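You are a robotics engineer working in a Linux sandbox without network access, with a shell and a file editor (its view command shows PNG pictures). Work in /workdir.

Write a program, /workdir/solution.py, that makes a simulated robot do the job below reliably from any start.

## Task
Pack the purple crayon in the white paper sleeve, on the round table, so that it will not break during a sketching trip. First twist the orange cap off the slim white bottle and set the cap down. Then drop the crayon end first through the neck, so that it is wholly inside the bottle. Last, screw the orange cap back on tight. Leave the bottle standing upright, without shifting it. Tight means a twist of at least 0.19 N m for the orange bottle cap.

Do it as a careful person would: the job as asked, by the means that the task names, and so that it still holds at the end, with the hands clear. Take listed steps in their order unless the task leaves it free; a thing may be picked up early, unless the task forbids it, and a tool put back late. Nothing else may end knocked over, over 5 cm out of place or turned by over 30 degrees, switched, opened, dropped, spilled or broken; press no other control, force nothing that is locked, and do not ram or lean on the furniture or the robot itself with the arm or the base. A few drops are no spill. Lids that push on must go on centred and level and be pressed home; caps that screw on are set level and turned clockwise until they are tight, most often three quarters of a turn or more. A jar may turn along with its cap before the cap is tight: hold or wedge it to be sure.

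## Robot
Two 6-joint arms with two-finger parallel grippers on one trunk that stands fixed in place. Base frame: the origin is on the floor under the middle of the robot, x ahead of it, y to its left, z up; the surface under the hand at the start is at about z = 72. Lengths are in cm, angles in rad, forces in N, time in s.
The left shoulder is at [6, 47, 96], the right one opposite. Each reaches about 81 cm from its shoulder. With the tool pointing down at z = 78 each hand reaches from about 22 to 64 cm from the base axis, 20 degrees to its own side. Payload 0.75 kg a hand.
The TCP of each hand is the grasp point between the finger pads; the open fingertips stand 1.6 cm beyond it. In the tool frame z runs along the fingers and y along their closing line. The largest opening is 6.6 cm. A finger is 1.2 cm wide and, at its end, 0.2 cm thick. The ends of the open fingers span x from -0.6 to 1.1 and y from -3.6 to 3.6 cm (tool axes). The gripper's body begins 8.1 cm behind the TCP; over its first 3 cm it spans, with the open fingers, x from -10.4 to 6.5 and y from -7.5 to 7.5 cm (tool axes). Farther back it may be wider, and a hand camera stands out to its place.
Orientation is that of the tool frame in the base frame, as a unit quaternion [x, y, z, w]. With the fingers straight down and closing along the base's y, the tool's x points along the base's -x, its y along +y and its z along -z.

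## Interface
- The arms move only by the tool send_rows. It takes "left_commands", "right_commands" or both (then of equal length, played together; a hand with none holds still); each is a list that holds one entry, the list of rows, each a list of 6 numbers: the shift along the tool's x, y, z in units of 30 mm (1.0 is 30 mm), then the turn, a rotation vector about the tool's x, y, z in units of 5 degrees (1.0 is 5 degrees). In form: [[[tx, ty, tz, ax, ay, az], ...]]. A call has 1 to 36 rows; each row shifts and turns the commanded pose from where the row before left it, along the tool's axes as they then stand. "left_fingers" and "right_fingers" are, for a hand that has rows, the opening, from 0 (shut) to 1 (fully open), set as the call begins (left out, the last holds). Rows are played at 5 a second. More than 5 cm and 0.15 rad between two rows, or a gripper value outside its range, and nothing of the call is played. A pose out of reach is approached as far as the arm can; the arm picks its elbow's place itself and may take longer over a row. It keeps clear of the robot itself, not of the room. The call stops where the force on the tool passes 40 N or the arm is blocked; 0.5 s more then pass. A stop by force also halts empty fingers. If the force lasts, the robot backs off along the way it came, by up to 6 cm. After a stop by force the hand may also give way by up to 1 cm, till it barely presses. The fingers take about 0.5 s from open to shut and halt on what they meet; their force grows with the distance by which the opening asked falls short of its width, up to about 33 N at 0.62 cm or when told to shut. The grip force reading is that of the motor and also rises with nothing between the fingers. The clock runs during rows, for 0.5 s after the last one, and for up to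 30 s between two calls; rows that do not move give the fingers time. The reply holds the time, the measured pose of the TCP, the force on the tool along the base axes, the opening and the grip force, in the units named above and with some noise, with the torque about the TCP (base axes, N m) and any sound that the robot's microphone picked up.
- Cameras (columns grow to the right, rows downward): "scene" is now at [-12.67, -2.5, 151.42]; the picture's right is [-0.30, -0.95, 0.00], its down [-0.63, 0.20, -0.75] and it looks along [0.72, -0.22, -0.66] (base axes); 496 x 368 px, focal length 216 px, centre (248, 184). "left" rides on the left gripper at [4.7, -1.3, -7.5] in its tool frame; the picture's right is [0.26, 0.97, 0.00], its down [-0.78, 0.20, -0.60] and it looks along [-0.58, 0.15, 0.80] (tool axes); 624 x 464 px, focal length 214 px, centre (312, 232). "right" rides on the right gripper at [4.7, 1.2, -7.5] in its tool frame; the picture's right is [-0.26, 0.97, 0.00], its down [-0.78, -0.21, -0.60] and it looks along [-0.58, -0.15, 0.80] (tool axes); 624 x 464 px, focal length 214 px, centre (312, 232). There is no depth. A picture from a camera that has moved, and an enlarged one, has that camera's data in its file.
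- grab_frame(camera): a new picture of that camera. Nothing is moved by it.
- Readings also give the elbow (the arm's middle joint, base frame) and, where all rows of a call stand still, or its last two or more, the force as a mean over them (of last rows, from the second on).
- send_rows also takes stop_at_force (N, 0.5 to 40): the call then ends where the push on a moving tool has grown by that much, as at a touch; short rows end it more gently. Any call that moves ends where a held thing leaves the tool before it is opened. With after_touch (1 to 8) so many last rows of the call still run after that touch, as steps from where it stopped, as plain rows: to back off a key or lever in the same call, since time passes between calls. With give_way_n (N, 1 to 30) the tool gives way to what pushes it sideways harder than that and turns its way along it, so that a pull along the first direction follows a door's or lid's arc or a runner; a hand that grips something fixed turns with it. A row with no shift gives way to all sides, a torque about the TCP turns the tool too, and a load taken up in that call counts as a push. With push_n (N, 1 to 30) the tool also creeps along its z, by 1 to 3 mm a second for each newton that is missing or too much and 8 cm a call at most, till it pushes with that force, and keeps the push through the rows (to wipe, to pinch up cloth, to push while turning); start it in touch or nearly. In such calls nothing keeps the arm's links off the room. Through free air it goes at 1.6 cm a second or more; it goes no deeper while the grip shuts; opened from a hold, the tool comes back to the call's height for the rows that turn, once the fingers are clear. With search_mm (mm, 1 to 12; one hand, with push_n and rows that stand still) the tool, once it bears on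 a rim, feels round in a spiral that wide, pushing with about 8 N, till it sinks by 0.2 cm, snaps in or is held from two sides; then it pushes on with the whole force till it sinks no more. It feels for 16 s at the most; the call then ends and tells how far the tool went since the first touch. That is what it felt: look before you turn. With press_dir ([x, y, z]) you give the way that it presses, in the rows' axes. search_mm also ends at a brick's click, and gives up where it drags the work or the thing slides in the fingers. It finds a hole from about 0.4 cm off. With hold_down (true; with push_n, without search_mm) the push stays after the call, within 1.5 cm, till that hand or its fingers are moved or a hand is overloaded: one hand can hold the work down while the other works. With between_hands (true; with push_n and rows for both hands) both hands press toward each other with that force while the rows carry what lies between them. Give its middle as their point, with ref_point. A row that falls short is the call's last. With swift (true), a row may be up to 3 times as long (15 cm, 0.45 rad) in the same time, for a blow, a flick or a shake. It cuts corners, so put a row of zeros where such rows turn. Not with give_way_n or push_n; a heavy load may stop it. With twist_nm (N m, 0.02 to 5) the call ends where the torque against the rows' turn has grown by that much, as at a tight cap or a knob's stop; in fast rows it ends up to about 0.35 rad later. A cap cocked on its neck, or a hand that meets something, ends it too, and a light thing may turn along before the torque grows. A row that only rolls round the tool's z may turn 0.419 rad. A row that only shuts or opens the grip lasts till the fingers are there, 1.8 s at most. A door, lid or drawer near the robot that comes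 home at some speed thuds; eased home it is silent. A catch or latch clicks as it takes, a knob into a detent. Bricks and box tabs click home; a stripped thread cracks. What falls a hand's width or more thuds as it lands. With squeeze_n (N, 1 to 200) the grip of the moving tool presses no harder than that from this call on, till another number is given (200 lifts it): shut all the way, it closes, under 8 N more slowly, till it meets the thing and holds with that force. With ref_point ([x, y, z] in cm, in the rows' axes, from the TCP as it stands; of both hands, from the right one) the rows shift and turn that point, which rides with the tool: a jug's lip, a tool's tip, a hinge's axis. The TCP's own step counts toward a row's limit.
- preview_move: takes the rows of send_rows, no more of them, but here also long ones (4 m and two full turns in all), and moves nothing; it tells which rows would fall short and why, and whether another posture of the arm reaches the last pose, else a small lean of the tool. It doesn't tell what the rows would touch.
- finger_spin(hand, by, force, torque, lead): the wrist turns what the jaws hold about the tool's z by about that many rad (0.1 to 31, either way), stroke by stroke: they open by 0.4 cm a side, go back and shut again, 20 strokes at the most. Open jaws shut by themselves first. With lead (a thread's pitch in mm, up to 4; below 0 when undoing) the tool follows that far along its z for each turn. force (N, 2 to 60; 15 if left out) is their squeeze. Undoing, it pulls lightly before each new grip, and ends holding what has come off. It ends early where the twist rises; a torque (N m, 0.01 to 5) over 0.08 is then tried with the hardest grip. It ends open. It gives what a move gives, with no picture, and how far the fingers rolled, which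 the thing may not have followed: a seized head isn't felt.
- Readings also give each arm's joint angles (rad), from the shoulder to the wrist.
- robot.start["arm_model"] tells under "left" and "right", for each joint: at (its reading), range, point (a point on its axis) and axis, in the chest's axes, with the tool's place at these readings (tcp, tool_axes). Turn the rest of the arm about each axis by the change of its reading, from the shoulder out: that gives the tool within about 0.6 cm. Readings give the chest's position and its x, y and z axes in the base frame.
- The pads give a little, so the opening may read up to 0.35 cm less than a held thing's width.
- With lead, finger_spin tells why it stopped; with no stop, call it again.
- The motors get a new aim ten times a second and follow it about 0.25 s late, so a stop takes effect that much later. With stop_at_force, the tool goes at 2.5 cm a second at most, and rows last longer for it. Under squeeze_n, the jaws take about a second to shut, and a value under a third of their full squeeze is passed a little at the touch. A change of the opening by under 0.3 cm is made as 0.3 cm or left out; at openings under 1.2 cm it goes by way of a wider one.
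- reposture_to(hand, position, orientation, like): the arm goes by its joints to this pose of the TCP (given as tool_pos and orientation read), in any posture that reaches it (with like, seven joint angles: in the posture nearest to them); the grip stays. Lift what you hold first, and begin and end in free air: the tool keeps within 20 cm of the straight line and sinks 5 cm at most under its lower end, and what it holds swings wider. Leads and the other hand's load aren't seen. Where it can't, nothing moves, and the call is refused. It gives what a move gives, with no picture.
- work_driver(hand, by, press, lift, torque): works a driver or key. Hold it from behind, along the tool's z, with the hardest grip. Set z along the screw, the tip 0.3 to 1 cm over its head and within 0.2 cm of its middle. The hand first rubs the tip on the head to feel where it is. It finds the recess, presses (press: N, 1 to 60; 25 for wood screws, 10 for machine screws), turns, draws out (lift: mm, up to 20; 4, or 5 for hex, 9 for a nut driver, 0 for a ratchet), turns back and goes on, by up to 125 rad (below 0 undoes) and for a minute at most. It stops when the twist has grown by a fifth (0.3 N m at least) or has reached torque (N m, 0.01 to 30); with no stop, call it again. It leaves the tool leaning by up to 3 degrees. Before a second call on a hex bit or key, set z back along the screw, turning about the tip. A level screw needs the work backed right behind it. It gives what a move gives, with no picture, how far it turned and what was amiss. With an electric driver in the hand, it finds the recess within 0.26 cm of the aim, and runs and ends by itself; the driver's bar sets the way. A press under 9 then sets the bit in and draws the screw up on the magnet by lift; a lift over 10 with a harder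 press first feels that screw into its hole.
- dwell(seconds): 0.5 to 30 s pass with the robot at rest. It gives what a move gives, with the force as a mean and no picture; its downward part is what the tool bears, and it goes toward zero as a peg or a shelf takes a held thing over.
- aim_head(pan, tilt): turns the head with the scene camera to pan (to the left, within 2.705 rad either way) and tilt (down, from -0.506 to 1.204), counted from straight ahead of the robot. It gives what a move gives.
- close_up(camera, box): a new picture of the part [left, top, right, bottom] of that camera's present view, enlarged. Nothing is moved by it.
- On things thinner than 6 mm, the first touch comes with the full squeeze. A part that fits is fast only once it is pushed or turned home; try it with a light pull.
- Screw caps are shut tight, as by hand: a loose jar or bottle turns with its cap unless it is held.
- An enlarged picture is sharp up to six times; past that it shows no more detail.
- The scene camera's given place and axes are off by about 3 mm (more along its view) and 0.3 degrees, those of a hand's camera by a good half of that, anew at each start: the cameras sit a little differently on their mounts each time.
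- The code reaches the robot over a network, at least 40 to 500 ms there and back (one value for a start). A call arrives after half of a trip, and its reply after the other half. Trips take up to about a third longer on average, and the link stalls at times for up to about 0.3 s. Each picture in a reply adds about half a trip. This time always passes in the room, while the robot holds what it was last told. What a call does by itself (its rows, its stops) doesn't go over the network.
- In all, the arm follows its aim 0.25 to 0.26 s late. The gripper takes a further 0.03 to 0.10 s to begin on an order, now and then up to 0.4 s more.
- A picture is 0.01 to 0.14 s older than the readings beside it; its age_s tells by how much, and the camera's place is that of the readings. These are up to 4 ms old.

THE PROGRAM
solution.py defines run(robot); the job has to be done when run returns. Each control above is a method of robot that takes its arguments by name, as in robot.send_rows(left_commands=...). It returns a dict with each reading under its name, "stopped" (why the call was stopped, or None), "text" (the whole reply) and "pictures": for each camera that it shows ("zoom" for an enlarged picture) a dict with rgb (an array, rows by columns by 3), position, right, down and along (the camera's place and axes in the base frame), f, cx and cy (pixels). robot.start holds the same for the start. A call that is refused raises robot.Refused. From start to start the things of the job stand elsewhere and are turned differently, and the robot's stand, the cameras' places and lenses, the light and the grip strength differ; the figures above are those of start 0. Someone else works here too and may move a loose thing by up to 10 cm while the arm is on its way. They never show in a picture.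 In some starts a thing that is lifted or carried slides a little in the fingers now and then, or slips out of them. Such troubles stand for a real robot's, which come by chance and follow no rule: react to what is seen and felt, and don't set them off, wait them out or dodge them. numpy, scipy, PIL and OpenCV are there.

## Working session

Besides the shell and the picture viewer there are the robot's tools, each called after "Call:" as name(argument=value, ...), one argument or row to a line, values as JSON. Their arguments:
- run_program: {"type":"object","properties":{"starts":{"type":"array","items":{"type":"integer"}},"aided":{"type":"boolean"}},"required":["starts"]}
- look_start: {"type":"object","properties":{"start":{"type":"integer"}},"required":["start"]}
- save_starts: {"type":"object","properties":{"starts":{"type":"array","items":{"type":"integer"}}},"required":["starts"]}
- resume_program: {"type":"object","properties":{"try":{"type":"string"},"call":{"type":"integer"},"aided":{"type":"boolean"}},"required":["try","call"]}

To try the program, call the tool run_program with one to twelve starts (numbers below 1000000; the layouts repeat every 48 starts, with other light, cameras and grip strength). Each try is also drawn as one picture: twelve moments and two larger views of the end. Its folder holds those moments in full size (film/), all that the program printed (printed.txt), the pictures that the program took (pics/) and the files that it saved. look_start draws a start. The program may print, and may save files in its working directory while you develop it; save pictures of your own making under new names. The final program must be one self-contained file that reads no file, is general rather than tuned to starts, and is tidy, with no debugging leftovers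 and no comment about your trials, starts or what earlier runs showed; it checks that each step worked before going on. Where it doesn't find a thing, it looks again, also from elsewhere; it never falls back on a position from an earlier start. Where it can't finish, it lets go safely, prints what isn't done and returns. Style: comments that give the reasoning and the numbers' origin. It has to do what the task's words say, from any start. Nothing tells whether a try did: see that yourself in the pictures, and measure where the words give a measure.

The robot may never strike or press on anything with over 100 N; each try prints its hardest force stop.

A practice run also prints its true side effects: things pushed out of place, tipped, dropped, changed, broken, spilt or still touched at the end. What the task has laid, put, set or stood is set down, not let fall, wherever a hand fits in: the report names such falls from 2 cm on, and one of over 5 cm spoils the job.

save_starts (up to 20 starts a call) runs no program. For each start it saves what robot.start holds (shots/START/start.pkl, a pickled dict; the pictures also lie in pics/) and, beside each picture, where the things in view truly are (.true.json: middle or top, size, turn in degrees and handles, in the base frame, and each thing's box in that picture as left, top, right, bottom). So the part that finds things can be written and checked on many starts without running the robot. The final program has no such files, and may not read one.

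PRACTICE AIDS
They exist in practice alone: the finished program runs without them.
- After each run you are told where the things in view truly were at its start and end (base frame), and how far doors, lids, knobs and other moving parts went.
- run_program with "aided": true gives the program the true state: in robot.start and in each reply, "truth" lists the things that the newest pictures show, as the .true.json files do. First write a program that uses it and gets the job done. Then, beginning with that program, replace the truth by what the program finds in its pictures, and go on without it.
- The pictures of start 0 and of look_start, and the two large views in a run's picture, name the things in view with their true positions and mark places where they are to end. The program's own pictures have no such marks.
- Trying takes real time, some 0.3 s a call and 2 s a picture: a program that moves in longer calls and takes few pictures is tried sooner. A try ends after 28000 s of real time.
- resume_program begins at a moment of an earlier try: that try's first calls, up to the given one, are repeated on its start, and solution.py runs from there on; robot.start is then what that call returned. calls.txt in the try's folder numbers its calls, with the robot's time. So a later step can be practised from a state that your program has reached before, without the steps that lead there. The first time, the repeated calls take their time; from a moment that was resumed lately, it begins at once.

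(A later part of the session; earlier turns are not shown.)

```bash
cd /workdir && sed -n 900,1330p solution.py
```

```text
def flank(arm, foot, pitch=HOLD_PITCH):
    """The pose for holding a bottle that stands there, from the side.

    The hand points away from its shoulder. Near the robot it is turned off that line, as far as
    keeps it and its run-up clear of the platform, with 3 cm to spare for the errors of the readings.
    """
    def room(axes):
        return min(3, *(off_platform(arm.hull(place - back * axes[:, 2], axes)) for back in (0, RUN_UP)))

    place = foot + HOLD_HEIGHT * UP
    yaws = -np.sign(arm.shoulder[1]) * np.radians(np.arange(0, 46, 5))
    return place, max((about_z(yaw) @ arm.pitched(place, pitch) for yaw in yaws), key=room)


class Job:
    """The steps of the job, and what is known of its things."""

    def __init__(self, robot):
        self.link = Link(robot)
        self.scene = Scene(self.link)
        self.arms = [Arm(self.link, "left"), Arm(self.link, "right")]
        self.shape = CAPPED            # how the bottle looked last
        self.foot = self.home = None   # where the bottle stands, and where it has to end
        self.touched = False           # whether a hand may have moved it since it was last seen
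        self.cap = self.spot = None    # where the loose cap is, and where it was set down
        self.crayon = None
        self.packed = False
        self.tried = []                # the hands and ends with which the crayon has been taken

    # --- getting about

    def other(self, arm):
        return self.arms[arm is self.arms[0]]

    def roles(self, foot):
        """The nearer hand turns the cap, since a hand that points down reaches less far; the other holds."""
        return sorted(self.arms, key=lambda arm: arm.span(foot))

    def clearances(self, arm, place, axes):
        """The hand's distances from the table, the bottle, the other hand and all other things.

        4 cm is ample. The other things are drawn too large already, and so get a head start.
        """
        points, other = arm.hull(place, axes), self.other(arm)
        return np.array([points[:, 2].min() - TABLE, 5 if self.foot is None else spread(points, self.foot),
                         cdist(points[::2], other.hull(*other.pose)[::2]).min() - 1, self.scene.gap(points) + 1.5])

    def travel(self, arm, goal):
        """Swing to these joints, by way of raised poses where the hand would pass too near something."""
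        def over(q):
            """The pose itself and poses over it, drawn in (the reach shrinks with height) or not, by height."""
            place, axes = arm.forward(q)
            higher = [(lift, arm.nearest(place + lift * (UP - draw * arm.outward(place)), axes, q, 0.05))
                      for lift, draw in product((6, 12, 18), (0.6, 0.2, -0.2)) if place[2] < TABLE + 30]
            return [(0, tuple(q))] + [(lift, tuple(q)) for lift, q in higher if q is not None]

        @cache
        def leg(a, b):
            """The least share of the needed clearances that a swing between these joints keeps."""
            between = np.linspace(a, b, 2 + int(12 * np.abs(np.subtract(a, b)).max()))
            return min(np.min(self.clearances(arm, *arm.forward(q)) / needed) for q in between)

        def room(stops):
            return min(map(leg, stops, stops[1:]))

        start = arm.joints
        # no way can keep farther off than its own ends do
        needed = np.clip(0.8 * np.minimum(*[self.clearances(arm, *arm.forward(q)) for q in (start, goal)]), 0.01, 4)
        pairs = sorted(product(over(start), over(goal)), key=lambda pair: pair[0][0] + pair[1][0])
        ways = [(tuple(start), first, last, tuple(goal)) for (_, first), (_, last) in pairs]
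        stops = next((way for way in ways if room(way) >= 1), None) or max(ways, key=room)
        if room(stops) < 0.37:   # 1.5 cm of the 4
            raise Trouble(f"the {arm.hand} arm has no free way")
        for before, q in zip(stops, stops[1:]):
            if q != before:
                arm.swing(np.array(q))

    def go(self, arm, place, axes, like=None):
        q = arm.nearest(place, axes, arm.joints if like is None else like)
        if q is None:
            raise Trouble(f"the {arm.hand} arm cannot reach {np.round(place, 1)}")
        self.travel(arm, q)

    def set_down(self, arm):
        """Lower what the hand carries till the table bears it, ease off and let go."""
        place, axes = arm.rest
        off = arm.pose[0] - place
        if off[2] > 5 and norm(off[:2]) > 2:
            self.go(arm, place + 5 * UP, axes)
        arm.line(place + 1.6 * UP, axes)
        arm.lower(place + 0.6 * UP, axes)   # far from where the arm learnt its errors, the table may come 1 cm early
        arm.line(arm.pose[0], free=False)
        arm.rest = None
        arm.let_go()

    def park(self, arm):
        """Put down what the hand has, back away from it and go out of the head camera's sight."""
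        if arm.rest and arm.read("grip_width") > 0.3:
            if arm.load and spread(arm.hull(*arm.pose), self.foot) < 2:   # first up, off the neck
                arm.line(arm.pose[0] + 5 * UP, step=0.7, free=False)
            self.set_down(arm)
        arm.rest, arm.load = None, []
        if arm.read("grip_width") < arm.opening - 0.3:
            arm.let_go()
        place, axes = arm.pose
        if place[2] < TABLE + 20:   # something may stand between the fingers
            back = UP if axes[2, 2] < -0.7 else -axes[:, 2]
            for way in (8 * back, 4 * back + 6 * UP, 8 * UP, -4 * axes[:, 2]):
                if arm.path(place + way) and off_platform(arm.hull(place + way, axes)) > 1:
                    arm.line(place + way)
                    break
        side = np.array([24, np.sign(arm.shoulder[1]) * 38, 104])
        if norm(place - side) > 6:
            self.go(arm, side, arm.pitched(side, 90), WRIST_DOWN)
        if arm.opening < OPEN:
            arm.opening = OPEN
            arm.open(OPEN)

    def clear(self):
        """Park both hands: first the steeper, upper one, while the other may still steady the bottle."""
        upper, lower = sorted(self.arms, key=lambda arm: arm.pose[1][2, 2])
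        try:
            self.park(upper)
        finally:
            self.park(lower)

    # --- finding things

    def note_bottle(self, shape, seen):
        """Take note of how and where the bottle is seen; tell how far that is from where it was."""
        moved = np.zeros(3) if self.foot is None else seen.base - self.foot
        if self.home is None:
            self.home = seen.base
        elif not self.touched and norm(moved) > 1:
            self.home = self.home + moved   # someone else has put it there, so there it belongs
        self.shape, self.foot, self.touched = shape, seen.base, False
        return norm(moved)

    def glance(self):
        """Seek the bottle with the head's camera, with the cap or without; tell how far it has moved, if it is seen."""
        for shape, radius in ((CAPPED, 11), (UNCAPPED, 3)):   # white alone is too common to seek far
            seen = self.foot is not None and self.scene.find_near(shape, self.foot, radius)
            if seen:
                return self.note_bottle(shape, seen)
        seen = self.scene.find(self.shape, self.foot)
        return seen and self.note_bottle(self.shape, seen)

    def find_bottle(self):
        """Find the bottle anew, with the head's camera or else with those of the hands."""
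        if self.glance() is None:
            self.note_bottle(*self.look_about([CAPPED, UNCAPPED], self.foot, "bottle"))

    def viewpoint(self, arm, target, back, side, height, roll, leeway=40):
        """Joints that aim the hand's camera at the target from that place, or by the leeway farther back."""
        out = arm.outward(target)
        for back in np.arange(back, back + leeway, 1.5):
            eye = target - back * out + side * np.cross(UP, out) + height * UP
            axes = frame(target - eye, -out - UP) @ about_z(roll) @ about_y(0.3)   # 0.3: it looks past the fingers
            place = eye - axes @ arm.lens[0]
            q = arm.nearest(place, axes, WRIST_DOWN, 0.1)
            if q is not None and arm.chain.slack(place, axes) > 3.5 and self.clearances(arm, place, axes).min() > 4:
                return q
        return None

    def sight(self, arm):
        """Let the arm learn from a look at the bottle; at first its camera may point wrong by 9 degrees."""
        new = len(arm.sightings) < 2
        view = arm.look(bottle_points(self.foot), 0.16 if new else 0.08)
        base, axis = snap(view, self.foot, UP, self.shape, 0.16 if new else 0.1, arm.hides)
        seen = fit(view, base, axis, self.shape, hidden=arm.hides)
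        if seen and seen.share.min() > 0.4 and seen.share.mean() > 0.6:
            arm.learn(view, seen, self.foot)

    def calibrate(self, arm):
        """Look at the bottle from several sides, and with the wrist rolled, till the arm's errors are known."""
        for _ in range(3):
            if arm.calibrated:
                return
            for view in [(10, 0, 23, 0), (12, 10, 22, 0), (6, 0, 22, 1.5), (6, 0, 22, -1.5), (12, -10, 22, 0),
                         (20, 0, 15, 0)]:
                q = self.viewpoint(arm, self.foot + 8 * UP, *view)
                if q is not None:
                    self.travel(arm, q)
                    self.sight(arm)
            self.park(arm)
            if (self.glance() or 0) > 0.4:   # it was moved meanwhile, which spoils the sightings
                arm.sightings, arm.errors = [], np.zeros(12)
        if not arm.calibrated:
            raise Trouble(f"the {arm.hand} camera does not make out the bottle")

    def look_about(self, shapes, place, name):
        """Seek a thing with the hands' cameras, at that place and over the table's halves; give shape and pose."""
        targets = [p for p in (place, self.scene.MIDDLE - (0, 14, 0), self.scene.MIDDLE + (0, 14, 0)) if p is not None]
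        for target, (back, roll) in product(targets, ((20, 0), (5, 1.5))):   # aslant, then steeply
            arm = min(self.arms, key=lambda arm: (not arm.calibrated, arm.span(target)))
            q = self.viewpoint(arm, target + 5 * UP, back, 0, 31, roll)   # higher than the brushes
            if q is None:
                continue
            self.travel(arm, q)
            view = arm.look([target + 5 * UP], 0.5)
            found = [locate(view, shape, target, 22, 0.01 if arm.calibrated else 2, arm.hides) for shape in shapes]
            self.park(arm)
            for shape, seen in zip(shapes, found):
                if seen and not arm.calibrated:   # the bottle stands upright, which tells how far the camera leans
                    level = view.eye + bend(seen.axis, UP) @ (seen.base - view.eye)
                    seen = seen._replace(base=view.meet(level, TABLE * UP))
                if seen:
                    return shape, seen
        raise Trouble(f"the {name} is not to be seen")

    def find(self, parts, last, name):
        """Find a small thing with the head's camera, or else with those of the hands."""
        seen = self.scene.find(parts, last)
        if not seen:
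            self.calibrate(self.roles(self.foot)[0])
            behind = self.foot + 7 * unit((self.foot - self.scene.whole.eye) * [1, 1, 0])   # hidden from the head
            seen = self.look_about([parts], behind if last is None else last, name)[1]
        return seen

    def take_stock(self):
        """Find what lies loose, and map the rest of the table."""
        known = [bottle_points(self.foot)]
        if self.shape is UNCAPPED:
            self.cap = self.find(LOOSE_CAP, self.cap, "cap").base
            known.append(rings(self.cap, UP, CAP, 8))
        else:
            self.cap = None
        if not self.packed:
            self.crayon = self.find(CRAYON, self.crayon and self.crayon.base, "crayon")
            known.append(rings(self.crayon.base, self.crayon.axis, np.vstack([BUTT, POINT]), 8))
        self.scene.survey(known)

    # --- the bottle

    def hold(self, arm, pitch):
        """Take the bottle's body from the side, and keep it down on the table."""
        self.calibrate(arm)
        for _ in range(3):
            place, axes = flank(arm, self.foot, pitch)
            self.go(arm, place - RUN_UP * axes[:, 2], axes, WRIST_AHEAD)
            if (self.glance() or 0) < 0.8:   # the open fingers have 1.8 cm to spare on either side
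                break
        else:
            raise Trouble("the bottle does not stay in its place")
        arm.settle(place - 4 * axes[:, 2], axes, 0.3, 2)
        arm.line(place, axes, 1.0)
        arm.grip(30, BOTTLE_WIDTH)
        self.touched = True
        arm.nudge(-0.4 * UP)

    def carry(self, goal):
        """Move the bottle, just high enough to pass over the crayon; and again if it is seen off the goal."""
        arm = min(self.arms, key=lambda arm: max(arm.span(self.foot), arm.span(goal)))

        def bent(pitch):
            """How far the wrist keeps from straight, where it could not steer; -1 if it is near a stop."""
            ends = [arm.nearest(place - back * axes[:, 2], axes, WRIST_AHEAD, 0.15) for back in (0, RUN_UP)
                    for place, axes in (flank(arm, self.foot, pitch), flank(arm, goal, pitch))]
            return min(-1 if q is None else min(-q[4], 0.6) for q in ends)

        pitch = max((25, 15, 35, 5, 45), key=bent)
        self.hold(arm, pitch)
        arm.rest = place, axes = arm.pose
        way = goal - self.foot
        for _ in range(3):
            arm.line(place + 1.8 * UP, step=0.7, free=False)
            place, axes = place + way, flank(arm, goal, pitch)[1] @ flank(arm, self.foot, pitch)[1].T @ axes
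            arm.line(place + 1.8 * UP, axes, 1.0, free=False)
            arm.check_grip(BOTTLE_WIDTH)
            arm.rest, self.foot = (place, axes), goal
            arm.lower(place, axes)
            seen = self.scene.find_near(self.shape, goal, 3)
            if not seen or norm(seen.base - goal) < (0.3 if goal is self.home else 1.0):
                break
            (place, axes), way = arm.pose, goal - seen.base
        arm.line(arm.pose[0], free=False)   # ease off, lest the bottle spring aside as it is let go
        arm.rest = None
        self.park(arm)
        self.find_bottle()

    def workable(self, foot, grasps, spare):
        """Whether the job can be done on a bottle that is brought there, with that much (cm) to spare."""
        turner, holder = self.roles(foot)
        top = foot + (ON_CAP + 2.6) * UP   # where the cap has just left the neck
        if turner.chain.slack(top, turner.pitched(top, 90)) <= 1.5 + spare:
            return False
        place, axes = flank(holder, foot)
        if not holder.postures(place + (0.3 + spare) * holder.outward(foot), axes):
            return False
        if self.cap is not None:
            # the turner has to get at the loose cap, and the bottle must not sweep it along on the way
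            gaps = [norm(place - self.cap) for place in np.linspace(self.foot, foot, 20)]
            if turner.span(self.cap) > DOWN_REACH or gaps[-1] < 8 + 4 * spare or min(gaps) < min(4.5, gaps[0] - 0.1):
                return False
        return self.packed or (spread(np.linspace(*crayon_ends(*self.crayon[:2]), 10), foot) > 0.8 + spare
                               and any(spread(grasp.hull, foot) > 2.2 + spare for grasp in grasps))

    def prepare(self):
        """Clear the hands, find the things and see that they can be worked on; give the crayon's grasps."""
        self.clear()
        self.find_bottle()
        for _ in range(6):
            self.take_stock()
            grasps = [] if self.packed else self.choices()
            ready = [grasp for grasp in grasps if spread(grasp.hull, self.foot) > 2.2]
            if ready and ready[0].drag is not None:
                self.draw_in(ready[0])
            elif not self.workable(self.foot, grasps, 0):
                places = around(self.foot, 25, 1.0)
                far = norm(places - self.foot, axis=1)
                free = self.scene.room_at(places) > np.minimum(4, far - 3.5)   # the bottle hides cloth itself
                for arm in self.arms:
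                    free &= arm.span(places) > 36   # nearer, the arm cannot fold enough to carry it
                goal = next((p for p in places[free][np.argsort(far[free])] if self.workable(p, grasps, 1.5)), None)
                if goal is None:
                    break
                self.carry(goal)
            elif all(arm.calibrated for arm in self.arms):
                return ready
            for arm in self.roles(self.foot):   # this takes a while, so the things are sought anew after it
                self.calibrate(arm)
        raise Trouble("the bottle is not where both hands reach it")

    def put_back(self):
        """Stand the bottle where it stood, as nearly as the soft arms can."""
        self.clear()
        self.find_bottle()
        if norm(self.foot - self.home) > 0.6:
            self.carry(self.home)
        if norm(self.foot - self.home) > 0.6:
            raise Trouble("the bottle is not yet in its place")

    # --- the cap

    def beside(self, points, holder=None):
        """How far these points are from the bottle, and from that hand once it holds the bottle."""
        if holder is None:
            return spread(points, self.foot)
        return min(spread(points, self.foot), cdist(points, holder.hull(*flank(holder, self.foot))).min() - 1)

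    def cap_spot(self, turner, holder):
        """A pose in which the turner sets the cap on bare cloth: near by, far from the edge and the crayon."""
        places = around(self.foot, 24, 1.5)
        places = places[self.scene.room_at(places) > 2.5]
        cost = 0.15 * norm(places - self.scene.centre, axis=1) + 0.1 * norm(places - self.foot, axis=1)
        cost -= np.minimum(self.scene.room_at(places), 7)
        if not self.packed:
            cost -= 0.5 * np.minimum(norm(places - crayon_middle(self.crayon), axis=1), 18)
        for spare, place in product((2, 0), places[np.argsort(cost)] + CAP_GRIP * UP):   # with room to spare, if any
            if 30 < turner.span(place) < DOWN_REACH - 1 - spare and norm(place - self.foot) > 10 + spare:
                axes = turner.over(place, UP, -STROKE)
                points = turner.hull(place, axes)
                if min(self.beside(points, holder) - spare, self.scene.gap(points)) > 3:
                    self.cap = self.spot = place - CAP_GRIP * UP
                    return place, axes
        raise Trouble("there is no bare place for the cap")

    def grip_cap(self, arm, roll):
        """Take the cap on the held bottle from above, with the wrist's axis on the bottle's; give that axis."""
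        base = self.foot
        place = base + (ON_CAP + 5.5) * UP - 2.5 * arm.outward(base)   # drawn in, as the reach shrinks with height
        self.go(arm, place, arm.over(place, UP, roll), WRIST_DOWN)
        for height, reach, within in ((ON_CAP + 1, 1.0, 0.4), (ON_CAP, 0.4, 0.15)):   # roughly, then finely
            seen = fit(arm.look(bottle_points(base)), base, UP, CAPPED, reach, (0.7, 0.7, 0.015), arm.hides)
            if not seen or seen.share[0] < 0.4:
                raise Trouble(f"the {arm.hand} camera does not find the cap on the bottle")
            axis = seen.axis
            base = seen.base + ON_CAP * (axis - UP)   # the foot of an upright bottle with its cap at that place
            place = seen.base + height * axis
            arm.settle(place, arm.over(place, axis, roll), within)
        arm.grip(30, CAP_WIDTH)
        return axis

    def regrip(self, arm, roll):
        """Let go of the cap, turn the wrist to this angle and take the cap again."""
        arm.open(4.5)
        arm.roll(roll - arm.joints[5], 0.4)
        arm.grip(30, CAP_WIDTH)

    def loosen(self, arm, axis):
        """Break the tight cap loose. That takes nearly as much twist as the holder's grip bears.

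        So it goes in short steps, with the bottle pressed on the table. The press makes even a loose
        cap drag, so the last step goes without: the twist is then under 0.15 N m if the cap is loose,
        and about 0.4 if the bottle turns along.
        """
        for _ in range(3):
            arm.nudge(-axis)
            for _ in range(4):
                arm.roll(-0.2, 0.07)
            arm.nudge(axis)
            arm.roll(-0.2, 0.07)
            if arm.read("moment")[2] > -0.2:
                return
        raise Trouble("the bottle turns along with its cap")

    def uncap(self):
        """Undo the cap and set it down."""
        self.prepare()
        if self.shape is UNCAPPED:
            return
        turner, holder = self.roles(self.foot)
        spot = self.cap_spot(turner, holder)
        self.hold(holder, HOLD_PITCH)
        axis = self.grip_cap(turner, STROKE)
        self.loosen(turner, axis)
        # A new grip leaves a whole stroke, 0.9 turns, for the thread's 0.75. The hand rises faster than
        # the thread, since a cap that rests on the thread's end may catch there and take the bottle along.
        self.regrip(turner, STROKE)
        turner.roll(-2 * STROKE, 0.25, rise=2 * THREAD)
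        # straight up along the neck, slowly where the cap could still catch, then clear of it
        (place, axes), level = turner.pose, holder.pose[0][2]
        turner.line(place + 1.2 * axis, axes, 0.4, free=False)
        if holder.pose[0][2] > level + 0.15:
            raise Trouble("the bottle comes up with its cap")
        turner.rest, turner.load = spot, [np.array([0, 0, CAP_GRIP])]
        turner.line(place + 2.6 * axis, axes, 0.7, free=False)
        turner.line(place + 6 * axis - 3 * turner.outward(place), axes, free=False)
        turner.check_grip(CAP_WIDTH)
        self.set_down(turner)
        self.clear()
        self.find_bottle()
        if self.shape is not UNCAPPED:
            raise Trouble("the cap is still on the bottle")

    def pick_cap(self, arm, roll):
        """Take the loose cap from above, after a look from afar and one from near by."""
        base = self.cap
        self.go(arm, base + 8 * UP, arm.over(base + 8 * UP, UP, roll), WRIST_DOWN)
        for height, within in ((3.0, 0.4), (CAP_GRIP, 0.15)):
```

```bash
cd /workdir && sed -n 1330,1700p solution.py
```

```text
        for height, within in ((3.0, 0.4), (CAP_GRIP, 0.15)):
            seen = locate(arm.look([base], 0.35), LOOSE_CAP, base, 3, 0.4, arm.hides)
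            if not seen or norm(seen.base - self.cap) > 2:
                raise Trouble("the cap is not where it was")
            base = seen.base
            arm.settle(base + height * UP, arm.over(base + height * UP, UP, roll), within)
        arm.grip(30, CAP_WIDTH)
        arm.rest = place, axes = arm.pose
        arm.load = [axes.T @ (base - place)]
        arm.line(place + 6 * UP, free=False)

    def fetch_cap(self, turner, holder):
        """Hold the bottle and pick up the cap; where it has come to lie badly for that, move it first."""
        def hull(roll):
            places = self.cap + np.outer([CAP_GRIP, CAP_GRIP + 6], UP)
            return np.vstack([turner.hull(place, turner.over(place, UP, roll)) for place in places])

        def room(roll):
            points = hull(roll)
            return min(self.beside(points), self.scene.gap(points))

        if self.spot is None or norm(self.cap - self.spot) > 2.5 or self.beside(hull(-STROKE), holder) < 2.5:
            self.pick_cap(turner, max(np.linspace(-STROKE, STROKE, 15), key=room))
            turner.rest = self.cap_spot(turner, holder)
            self.park(turner)
        self.hold(holder, HOLD_PITCH)
        self.pick_cap(turner, -STROKE)   # so that a whole stroke is left for screwing it on

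    def seat_cap(self, arm):
        """Set the held cap over the neck. One picture shows both, so the arm's own errors drop out."""
        place = self.foot + (RIM + 3.5 + CAP_GRIP) * UP - 2 * arm.outward(self.foot)
        self.go(arm, place, arm.over(place, UP, -STROKE))
        base, axis = self.foot, UP
        # after a miss, aim a little nearer to the shoulder or farther off: that is what the camera judges worst
        misses, leads = 0, (-0.08, -0.2, 0.08, -0.08)

        def hidden(view, points):
            sight = view.between(points) - cap.base
            height = sight @ cap.axis
            in_cap = (np.abs(height - 1.2) < 1.3) & (np.sum(sight ** 2, -1) - height ** 2 < 1.65 ** 2)
            return in_cap.any(1) | arm.hides(view, points)

        for lean in [0.03] + 11 * [0.004]:   # only the first look shows the neck, and with it how the bottle leans
            arm.check_grip(CAP_WIDTH)
            place, axes = arm.pose
            rim = place + axes @ arm.load[0]
            view = arm.look(np.vstack([rings(base, axis, [(0, BOTTLE_WIDTH / 2)], 8), rings(rim, UP, CAP, 8)]))
            cap = fit(view, rim, -axes[:, 2], LOOSE_CAP, 0.6, (0.3, 0.3, 0.02 + 0.02 * misses), arm.hides)
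            body = cap and fit(view, base, axis, UNCAPPED, 0.6, (0.5, 0.2, lean), hidden)
            if not body or cap.share[0] < 0.4 or body.share[0] < 0.4:
                raise Trouble("the camera does not show cap and bottle")
            arm.load, base, axis = [axes.T @ (cap.base - place)], body.base, body.axis
            height = (cap.base - base) @ axis
            aim = base + leads[misses] * arm.outward(base)
            axes = arm.over(base + (RIM + CAP_GRIP) * axis, axis, -STROKE)
            start = aim - axes @ arm.load[0]   # the TCP's place if the cap's edge were at the bottle's foot
            if norm(cap.base - aim - height * axis) > 0.15 or height > RIM + 1.2:   # within the play, and near?
                arm.settle(start + (RIM + 0.6) * axis, axes, 0.12, 2, 1.0)
                continue
            for height in (RIM - 0.3, RIM - 0.8, CAP_SEAT + 0.2, CAP_SEAT - 0.3):
                if arm.sink(start + height * axis, axes):
                    break
            if (arm.pose[0] - start) @ axis < RIM - 0.9:   # well below the rim: on the thread
                arm.rest, arm.load = None, []
                self.regrip(arm, -STROKE)   # let go once, so that the cap lies level
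                return
            arm.line(start + (RIM + 0.6) * axis, axes, 0.7, free=False)
            misses += 1
            if misses == len(leads):
                break
        raise Trouble("the cap does not go over the neck")

    def tighten(self, arm):
        """Turn the cap clockwise; tell after how many rad it was tight, or None if it never was.

        Friction alone reads as 0.1 N m, so 0.41 is well over the 0.19 that is asked. A twist that
        stays over 0.28 will do too: the cap is then as tight as the grips can make it.
        """
        turned, twists = 0.0, [0.0]
        while twists[-1] < 0.41 and np.sum(np.array(twists) > 0.28) < 6:
            if turned > 12:
                return None
            if arm.joints[5] > STROKE - 0.2:
                self.regrip(arm, -STROKE)
            # short steps once it bites, so as neither to strip the thread nor to take the bottle along
            step = 0.08 if twists[-1] > 0.15 or max(twists) > 0.25 else 0.3
            arm.roll(step, 0.1, rise=-step * THREAD / 2 / np.pi)
            turned += step
            twists.append(arm.read("moment")[2])
        arm.roll(-0.05, 0.1)   # unwind the soft wrist, lest it spring on as the fingers open
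        return turned

    def recap(self):
        """Put the cap on, unless it is on already, and screw it tight."""
        self.prepare()
        turner, holder = self.roles(self.foot)
        fresh = self.shape is UNCAPPED
        if fresh:
            self.fetch_cap(turner, holder)
            self.seat_cap(turner)
        else:
            self.hold(holder, HOLD_PITCH)
            self.grip_cap(turner, -STROKE)
        turned = self.tighten(turner)
        # the thread takes three quarters of a turn (4.7 rad): a cap that is tight much sooner is cocked
        if turned is None or fresh and turned < 3.3:
            self.uncap()
            raise Trouble("the cap has not run down its thread")
        self.clear()
        self.find_bottle()
        if self.shape is not CAPPED:
            raise Trouble("the cap is not on the bottle")

    # --- the crayon

    def grasps(self, tilts=(30, 22, 14, 6), leans=(0, 5, -5, 10, -10), offsets=(1.5, 0.5, 2.5), skews=(0,), slim=False):
        """The ways in which a hand can take the crayon, the best first.

        Best is a grip 1.5 cm behind the middle, with the fingers tilted by some 24 degrees toward the
        end that goes first: with the crayon upright, the hand then slopes down to it, clear of the bottle.
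        """
        found, middle = [], crayon_middle(self.crayon)
        for arm, end, tilt, lean, offset, skew in product(self.arms, (1, -1), tilts, leans, offsets, skews):
            along = -np.sign(tilt) * end * offset
            # the taper would slip from the fingers; wide open and leaning, they would shut above the crayon
            if CRAYON_LENGTH / 2 + along > POINT[1, 0] or abs(lean * skew) > 500:
                continue
            lead, a = about_z(np.radians(skew)) @ (end * self.crayon.axis), np.radians(tilt)
            roll = turn(lead * np.radians(lean))
            axes = roll @ frame(lead * np.sin(a) - UP * np.cos(a), lead)
            corner = (-0.6 if tilt > 0 else 1.1, 0, TIP)   # the lower one of the fingers' ends; it touches the table
            place = middle + along * self.crayon.axis - CRAYON_RADIUS * roll[:, 2] - axes @ corner
            low = arm.nearest(place, axes, WRIST_DOWN, 0.1)
            high = None if low is None else arm.nearest(place + 8 * UP, axes, low, 0.07)
            # on the way down the wrist must be neither straight nor flip, and the elbow not be stretched
            if (high is None or min(abs(low[4]), abs(high[4])) <= 0.3 or np.abs(high - low).max() >= 0.9
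                    or arm.chain.slack(place - UP, axes) <= 0.7):
                continue
            points = arm.hull(place, axes, narrow(skew) if slim else OPEN)
            gap = self.scene.gap(points)
            body = points[(place - points) @ axes[:, 2] > 7]
            # the map's cells are 1 cm apart, and it knows of no overhang
            if gap > 1.5 and body[:, 2].min() > TABLE + 1.7:
                cost = (abs(abs(tilt) - 24) / 16 + abs(offset - 1.5) / 2 + abs(lean) / 5 + (skew / 20) ** 2
                        + (end < 0) / 3 + (tilt < 0) / 2 + 1.5 * max(3.5 - gap, 0) ** 2
                        + 0.6 * self.tried.count((arm, end)))
                found.append(Grasp(cost, arm, place, axes, points, gap, tilt, end, skew))
        return sorted(found, key=lambda grasp: grasp.cost)

    def drags(self):
        """The ways to slide the crayon 8 cm inward. Any grip will do, also one too flat or askew to pack it with.

        The closing fingers swing a crayon that lies askew into their line, hard enough to lever away
        what it meets. So neither that swing nor the drag may take any part of it toward a thing near by.
        """
        found, inward = [], 8 * unit((OPEN_SPOT - crayon_middle(self.crayon)) * [1, 1, 0])
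        body = np.linspace(*crayon_ends(*self.crayon[:2]), 10)
        needed = np.minimum(self.scene.gaps(body) - 0.2, 1.5)
        skews = (0, 10, -10, 20, -20, 30, -30, 40, -40, 55, -55)
        for grasp in self.grasps((36, -36, -45), (0, 8, -8, 16, -16, 24, -24), (1.5, 3.1, 3.9), skews, slim=True):
            pivot = grasp.place + TIP * grasp.axes[:, 2]
            swung = pivot + (body - pivot) @ about_z(np.radians(grasp.skew)).T
            for veer in (0, 0.8, -0.8):
                way = about_z(veer) @ inward
                place, hull = grasp.place + way, np.vstack([grasp.hull, swung]) + way
                if (all(np.all(self.scene.gaps(swung + share * way) > needed) for share in (0, 0.2, 0.5))
                        and self.scene.gap(hull - 0.7 * way) > 1.5 and self.scene.gap(hull) > 2.2
                        and (self.cap is None or norm(place - self.cap) > 11)
                        and all(grasp.arm.postures(place + height * UP, grasp.axes, 0.07) for height in (-1, 5))):
                    found.append(grasp._replace(hull=np.vstack([grasp.hull, hull - way / 2, hull]), drag=way))
        return found

    def choices(self):
        """The grasps with room round them; where the crayon lies too far out or too near something, the drags."""
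        grasps = self.grasps()
        grasps = [grasp for grasp in grasps if grasp.gap > 2] or self.drags() or grasps
        if not grasps:
            raise Trouble("no hand can get at the crayon")
        return grasps

    def grip_crayon(self, grasp):
        """Come down on the crayon, with two looks on the way, and take it; give its pose and the leading end."""
        arm, crayon, place, axes, end = grasp.arm, self.crayon, grasp.place, grasp.axes, grasp.end
        self.tried.append((arm, end))
        back = 8 * UP if grasp.tilt > 0 else 4 * UP - 5 * axes[:, 2]
        self.go(arm, place + back, axes, arm.nearest(place, axes, WRIST_DOWN, 0.1))   # the wrist as it will be below
        for height in (3.0, 1.0):
            view, middle = arm.look(crayon_ends(crayon.base, crayon.axis), 0.15), crayon_middle(crayon)
            seen = locate(view, CRAYON, middle, 6, 0.4, arm.hides)
            # an earlier look may have taken one end for the other, which shifts the middle by a good cm
            flip, near = (-1, 3) if seen and seen.axis @ crayon.axis < 0 else (1, 2)
            if (not seen or norm(crayon_middle(seen) - middle) > near
                    or degrees_between(flip * seen.axis, crayon.axis) > 8):
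                raise Trouble("the crayon is not where it was")
            spin = bend(crayon.axis, flip * seen.axis)
            crayon, end = seen, flip * end
            place, axes = crayon_middle(seen) + spin @ (place - middle), spin @ axes
            if height == 1.0:
                arm.open(narrow(grasp.skew))   # so both fingertips reach the table though the hand leans
            arm.settle(place + height * UP, axes, 0.3)
        arm.lower(place, axes)
        if abs(axes[2, 1]) > 0.2:   # leaning so far, it stands on one finger, and the other would pass over the crayon
            arm.open(0.6 * narrow(grasp.skew))
            arm.lower(arm.pose[0] - 0.4 * UP, axes)
        arm.grip(10, 2 * CRAYON_RADIUS, 0.25 + np.tan(np.radians(abs(grasp.skew))))   # gently: it is wax
        return crayon, end

    def draw_in(self, grasp):
        """Slide the crayon into the open."""
        arm = grasp.arm
        self.calibrate(arm)
        arm.opening = narrow(grasp.skew)   # till the hand is parked again, as something may stand close by
        arm.open(arm.opening)
        self.grip_crayon(grasp)
        arm.line(arm.pose[0] + grasp.drag + 0.2 * UP, step=1.0, free=False)
        self.park(arm)

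    def upright(self, arm, grasp, yaw, goal):
        """The tool's pose that has the crayon hang straight down with its lower end at the goal."""
        upper, lower = arm.load[::grasp.end]
        axes = about_z(np.radians(yaw)) @ arm.pitched(goal, grasp.tilt)
        axes = bend(axes @ (lower - upper), -UP) @ axes
        return goal - axes @ lower, axes

    def stands(self, watcher):
        """Two postures from which the camera sees the mouth, as far round from each other as the arm gets."""
        found = []
        for a in np.radians(np.arange(-45, 46, 7.5)):
            ways = (self.viewpoint(watcher, self.foot + (RIM + 3) * UP, far * np.cos(a), far * np.sin(a), height, 0, 1)
                    for far, height in ((20, 14), (24, 12), (16, 18)))
            found += [q for q in ways if q is not None][:1]
        if len(found) < 4:   # under 22 degrees apart, they would tell too little of depth
            raise Trouble(f"the {watcher.hand} camera has no room to look from two sides")
        return [found[0], found[-1]]

    def watch(self, watcher, arm):
        """One look at the crayon over the bottle: the view, and the crayon's ends as far as it tells."""
        arm.check_grip(2 * CRAYON_RADIUS)
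        place, axes = arm.pose
        ends, mouth = place + arm.load @ axes.T, self.foot + RIM * UP

        def hands(view, points):
            return arm.hides(view, points) | watcher.hides(view, points)

        def hands_or_neck(view, points):
            """Below the rim, only what is seen through the opening shows."""
            behind_wall = (points[:, 2] < mouth[2]) & (norm(view.meet(points, mouth) - mouth, axis=1) > 0.85)
            return hands(view, points) | behind_wall

        view = watcher.look([*ends, mouth - 6 * UP], 0.1)
        bottle = fit(view, self.foot, UP, UNCAPPED, 0.8, (0.3, 0.3, 0.015), hands)
        shift = bottle and mouth - bottle.base - RIM * bottle.axis
        if not bottle or bottle.share.mean() < 0.4 or norm(shift) > 1.5:
            raise Trouble(f"the {watcher.hand} camera does not make out the bottle's mouth")
        view.eye = view.eye + shift   # now the picture shows the mouth where it is taken to be
        seen = locate_held(view, ends, place, hands_or_neck)
        if seen is None:
            raise Trouble("the crayon is not to be seen over the bottle")
        return view, view.meet(seen, ends[0], (view.eye - mouth) * [1, 1, 0])

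    def gauge(self, watcher, arm, stands):
        """Measure the crayon's ends in depth too, by looks from both stands; the watcher is at the first."""
        first, line = self.watch(watcher, arm)
        stands.reverse()
        self.travel(watcher, stands[0])
        second, ends = self.watch(watcher, arm)
        ends = second.meet(ends, first.eye, np.cross(*(line - first.eye)))   # in the plane that the first look gave
        place, axes = arm.pose
        arm.load = list((ends - place) @ axes)
        return ends

    def insert(self, grasp):
        """Stand the held crayon in the neck, under the eye of the other hand's camera."""
        arm, watcher, mouth = grasp.arm, self.other(grasp.arm), self.foot + RIM * UP

        def steers(yaw):
            """How far wrist and elbow keep from straight with the hand turned so; -1 if it does not reach."""
            poses = [self.upright(arm, grasp, yaw, mouth + height * UP) for height in (4, -3)]
            joints = [arm.nearest(*pose, WRIST_AHEAD, 0.1) for pose in poses]
            return min(-1 if q is None else min(abs(q[4]), 0.35, q[2] - 0.3) for q in joints)

        yaw = max((0, 15, -15, 25, -25), key=steers)
        self.go(arm, *self.upright(arm, grasp, yaw, mouth + 4 * UP), WRIST_AHEAD)
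        stands = self.stands(watcher)
        self.travel(watcher, stands[0])
        self.gauge(watcher, arm, stands)
        for _ in range(6):
            arm.settle(*self.upright(arm, grasp, yaw, mouth + 1.2 * UP))
            lower = self.gauge(watcher, arm, stands)[::grasp.end][1]
            if norm((lower - mouth)[:2]) > 0.25:   # half of the crayon's play in the neck
                continue
            self.touched = True
            if not arm.sink(*self.upright(arm, grasp, yaw, mouth - 1.5 * UP)):
                # nothing was felt, but it could have slid in the fingers or gone past the neck: look
                lower = self.watch(watcher, arm)[1][::grasp.end][1]
                if lower[2] < mouth[2] - 0.6 and norm((lower - mouth)[:2]) < 0.8:
                    break
            arm.line(arm.pose[0] + 2.5 * UP, step=0.7, free=False)
        else:
            raise Trouble("the crayon does not go into the neck")
        depth = np.clip((arm.pose[0] - lower)[2] - TIP - 1.2, 1.5, 3)   # as deep as leaves the fingers clear of the rim
        arm.line(*self.upright(arm, grasp, yaw, mouth - depth * UP), 0.7, free=False)

    def look_in(self):
        """Look straight down the neck for the crayon; with the camera on the far side, the arm need not stretch."""
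        arm, mouth = self.roles(self.foot)[0], self.foot + RIM * UP
        for roll in (2.6, -2.6, 1.5):
            q = self.viewpoint(arm, mouth, 0, 0, 16, roll, 1)
            if q is not None:
                self.travel(arm, q)
                arm.settle(*arm.forward(q), 0.3, 2)
                view = arm.look([mouth], 0.05)
                self.park(arm)
                return crayon_inside(view, self.foot)
        return False

    def pack(self):
        """Pick the crayon up, put its end in the neck and let it drop."""
        self.clear()
        self.find_bottle()
        if not self.scene.find(CRAYON, self.crayon.base) and self.look_in():
            self.packed = True   # it has slipped from the fingers, but into the neck
            return
        grasp = min(self.prepare(), key=lambda grasp: grasp.cost - 0.5 * min(spread(grasp.hull, self.foot), 5))
        arm = grasp.arm
        crayon, end = self.grip_crayon(grasp)
        arm.rest = place, axes = arm.pose
        # the closing fingers have centred it along y
        arm.load = list((crayon_ends(crayon.base, crayon.axis) - place) @ axes * [1, 0, 1])
        arm.line(place + 8 * UP, step=1.0, free=False)
        self.insert(grasp._replace(end=end))
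        arm.rest = None
        arm.open(3)
        self.packed = True
        self.clear()
        self.find_bottle()
        if not self.look_in():
            if self.scene.find(CRAYON):
                self.packed = False
                raise Trouble("the crayon has fallen beside the bottle")
            print("The crayon was let go in the neck and is not on the table, but it does not show in the bottle.")


def attempt(step, tries=5):
    """Do a step, and again if it goes wrong; tell whether it was done."""
    for _ in range(tries):
        try:
            step()
            return True
        except Exception as trouble:   # of any kind, such as a fit that breaks down: the hands must still be cleared
            print(f"{step.__name__}: {trouble}")
    return False


def run(robot):
    job = Job(robot)
    left = [(job.uncap, "take the cap off and set it down"), (job.pack, "drop the crayon in"),
            (job.recap, "screw the cap on tight")]
    while left and attempt(left[0][0]):
        left.pop(0)
    if job.home is not None and not attempt(job.put_back):
        left.append((job.put_back, "leave the bottle standing in its place"))
    if not attempt(job.clear):
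        left.append((job.clear, "take the hands away"))
    print("Not done: " + "; ".join(name for _, name in left) if left else "Done.")
```

```bash
cd /workdir && python - <<'E'
import cv2,numpy as np
d='runs/120_start280/pics/'
ims=[]
for n in ['146_zoom','148_zoom','162_zoom','164_zoom','172_zoom','183_zoom','186_zoom','188_zoom']:
    im=cv2.imread(d+n+'.png'); im=cv2.resize(im,(480,357),interpolation=cv2.INTER_AREA); cv2.putText(im,n,(5,20),0,0.7,(0,0,255),2); ims.append(im)
cv2.imwrite('m2.png',np.vstack([np.hstack(ims[:4]),np.hstack(ims[4:])]))
E
```

```text
(no output)
```

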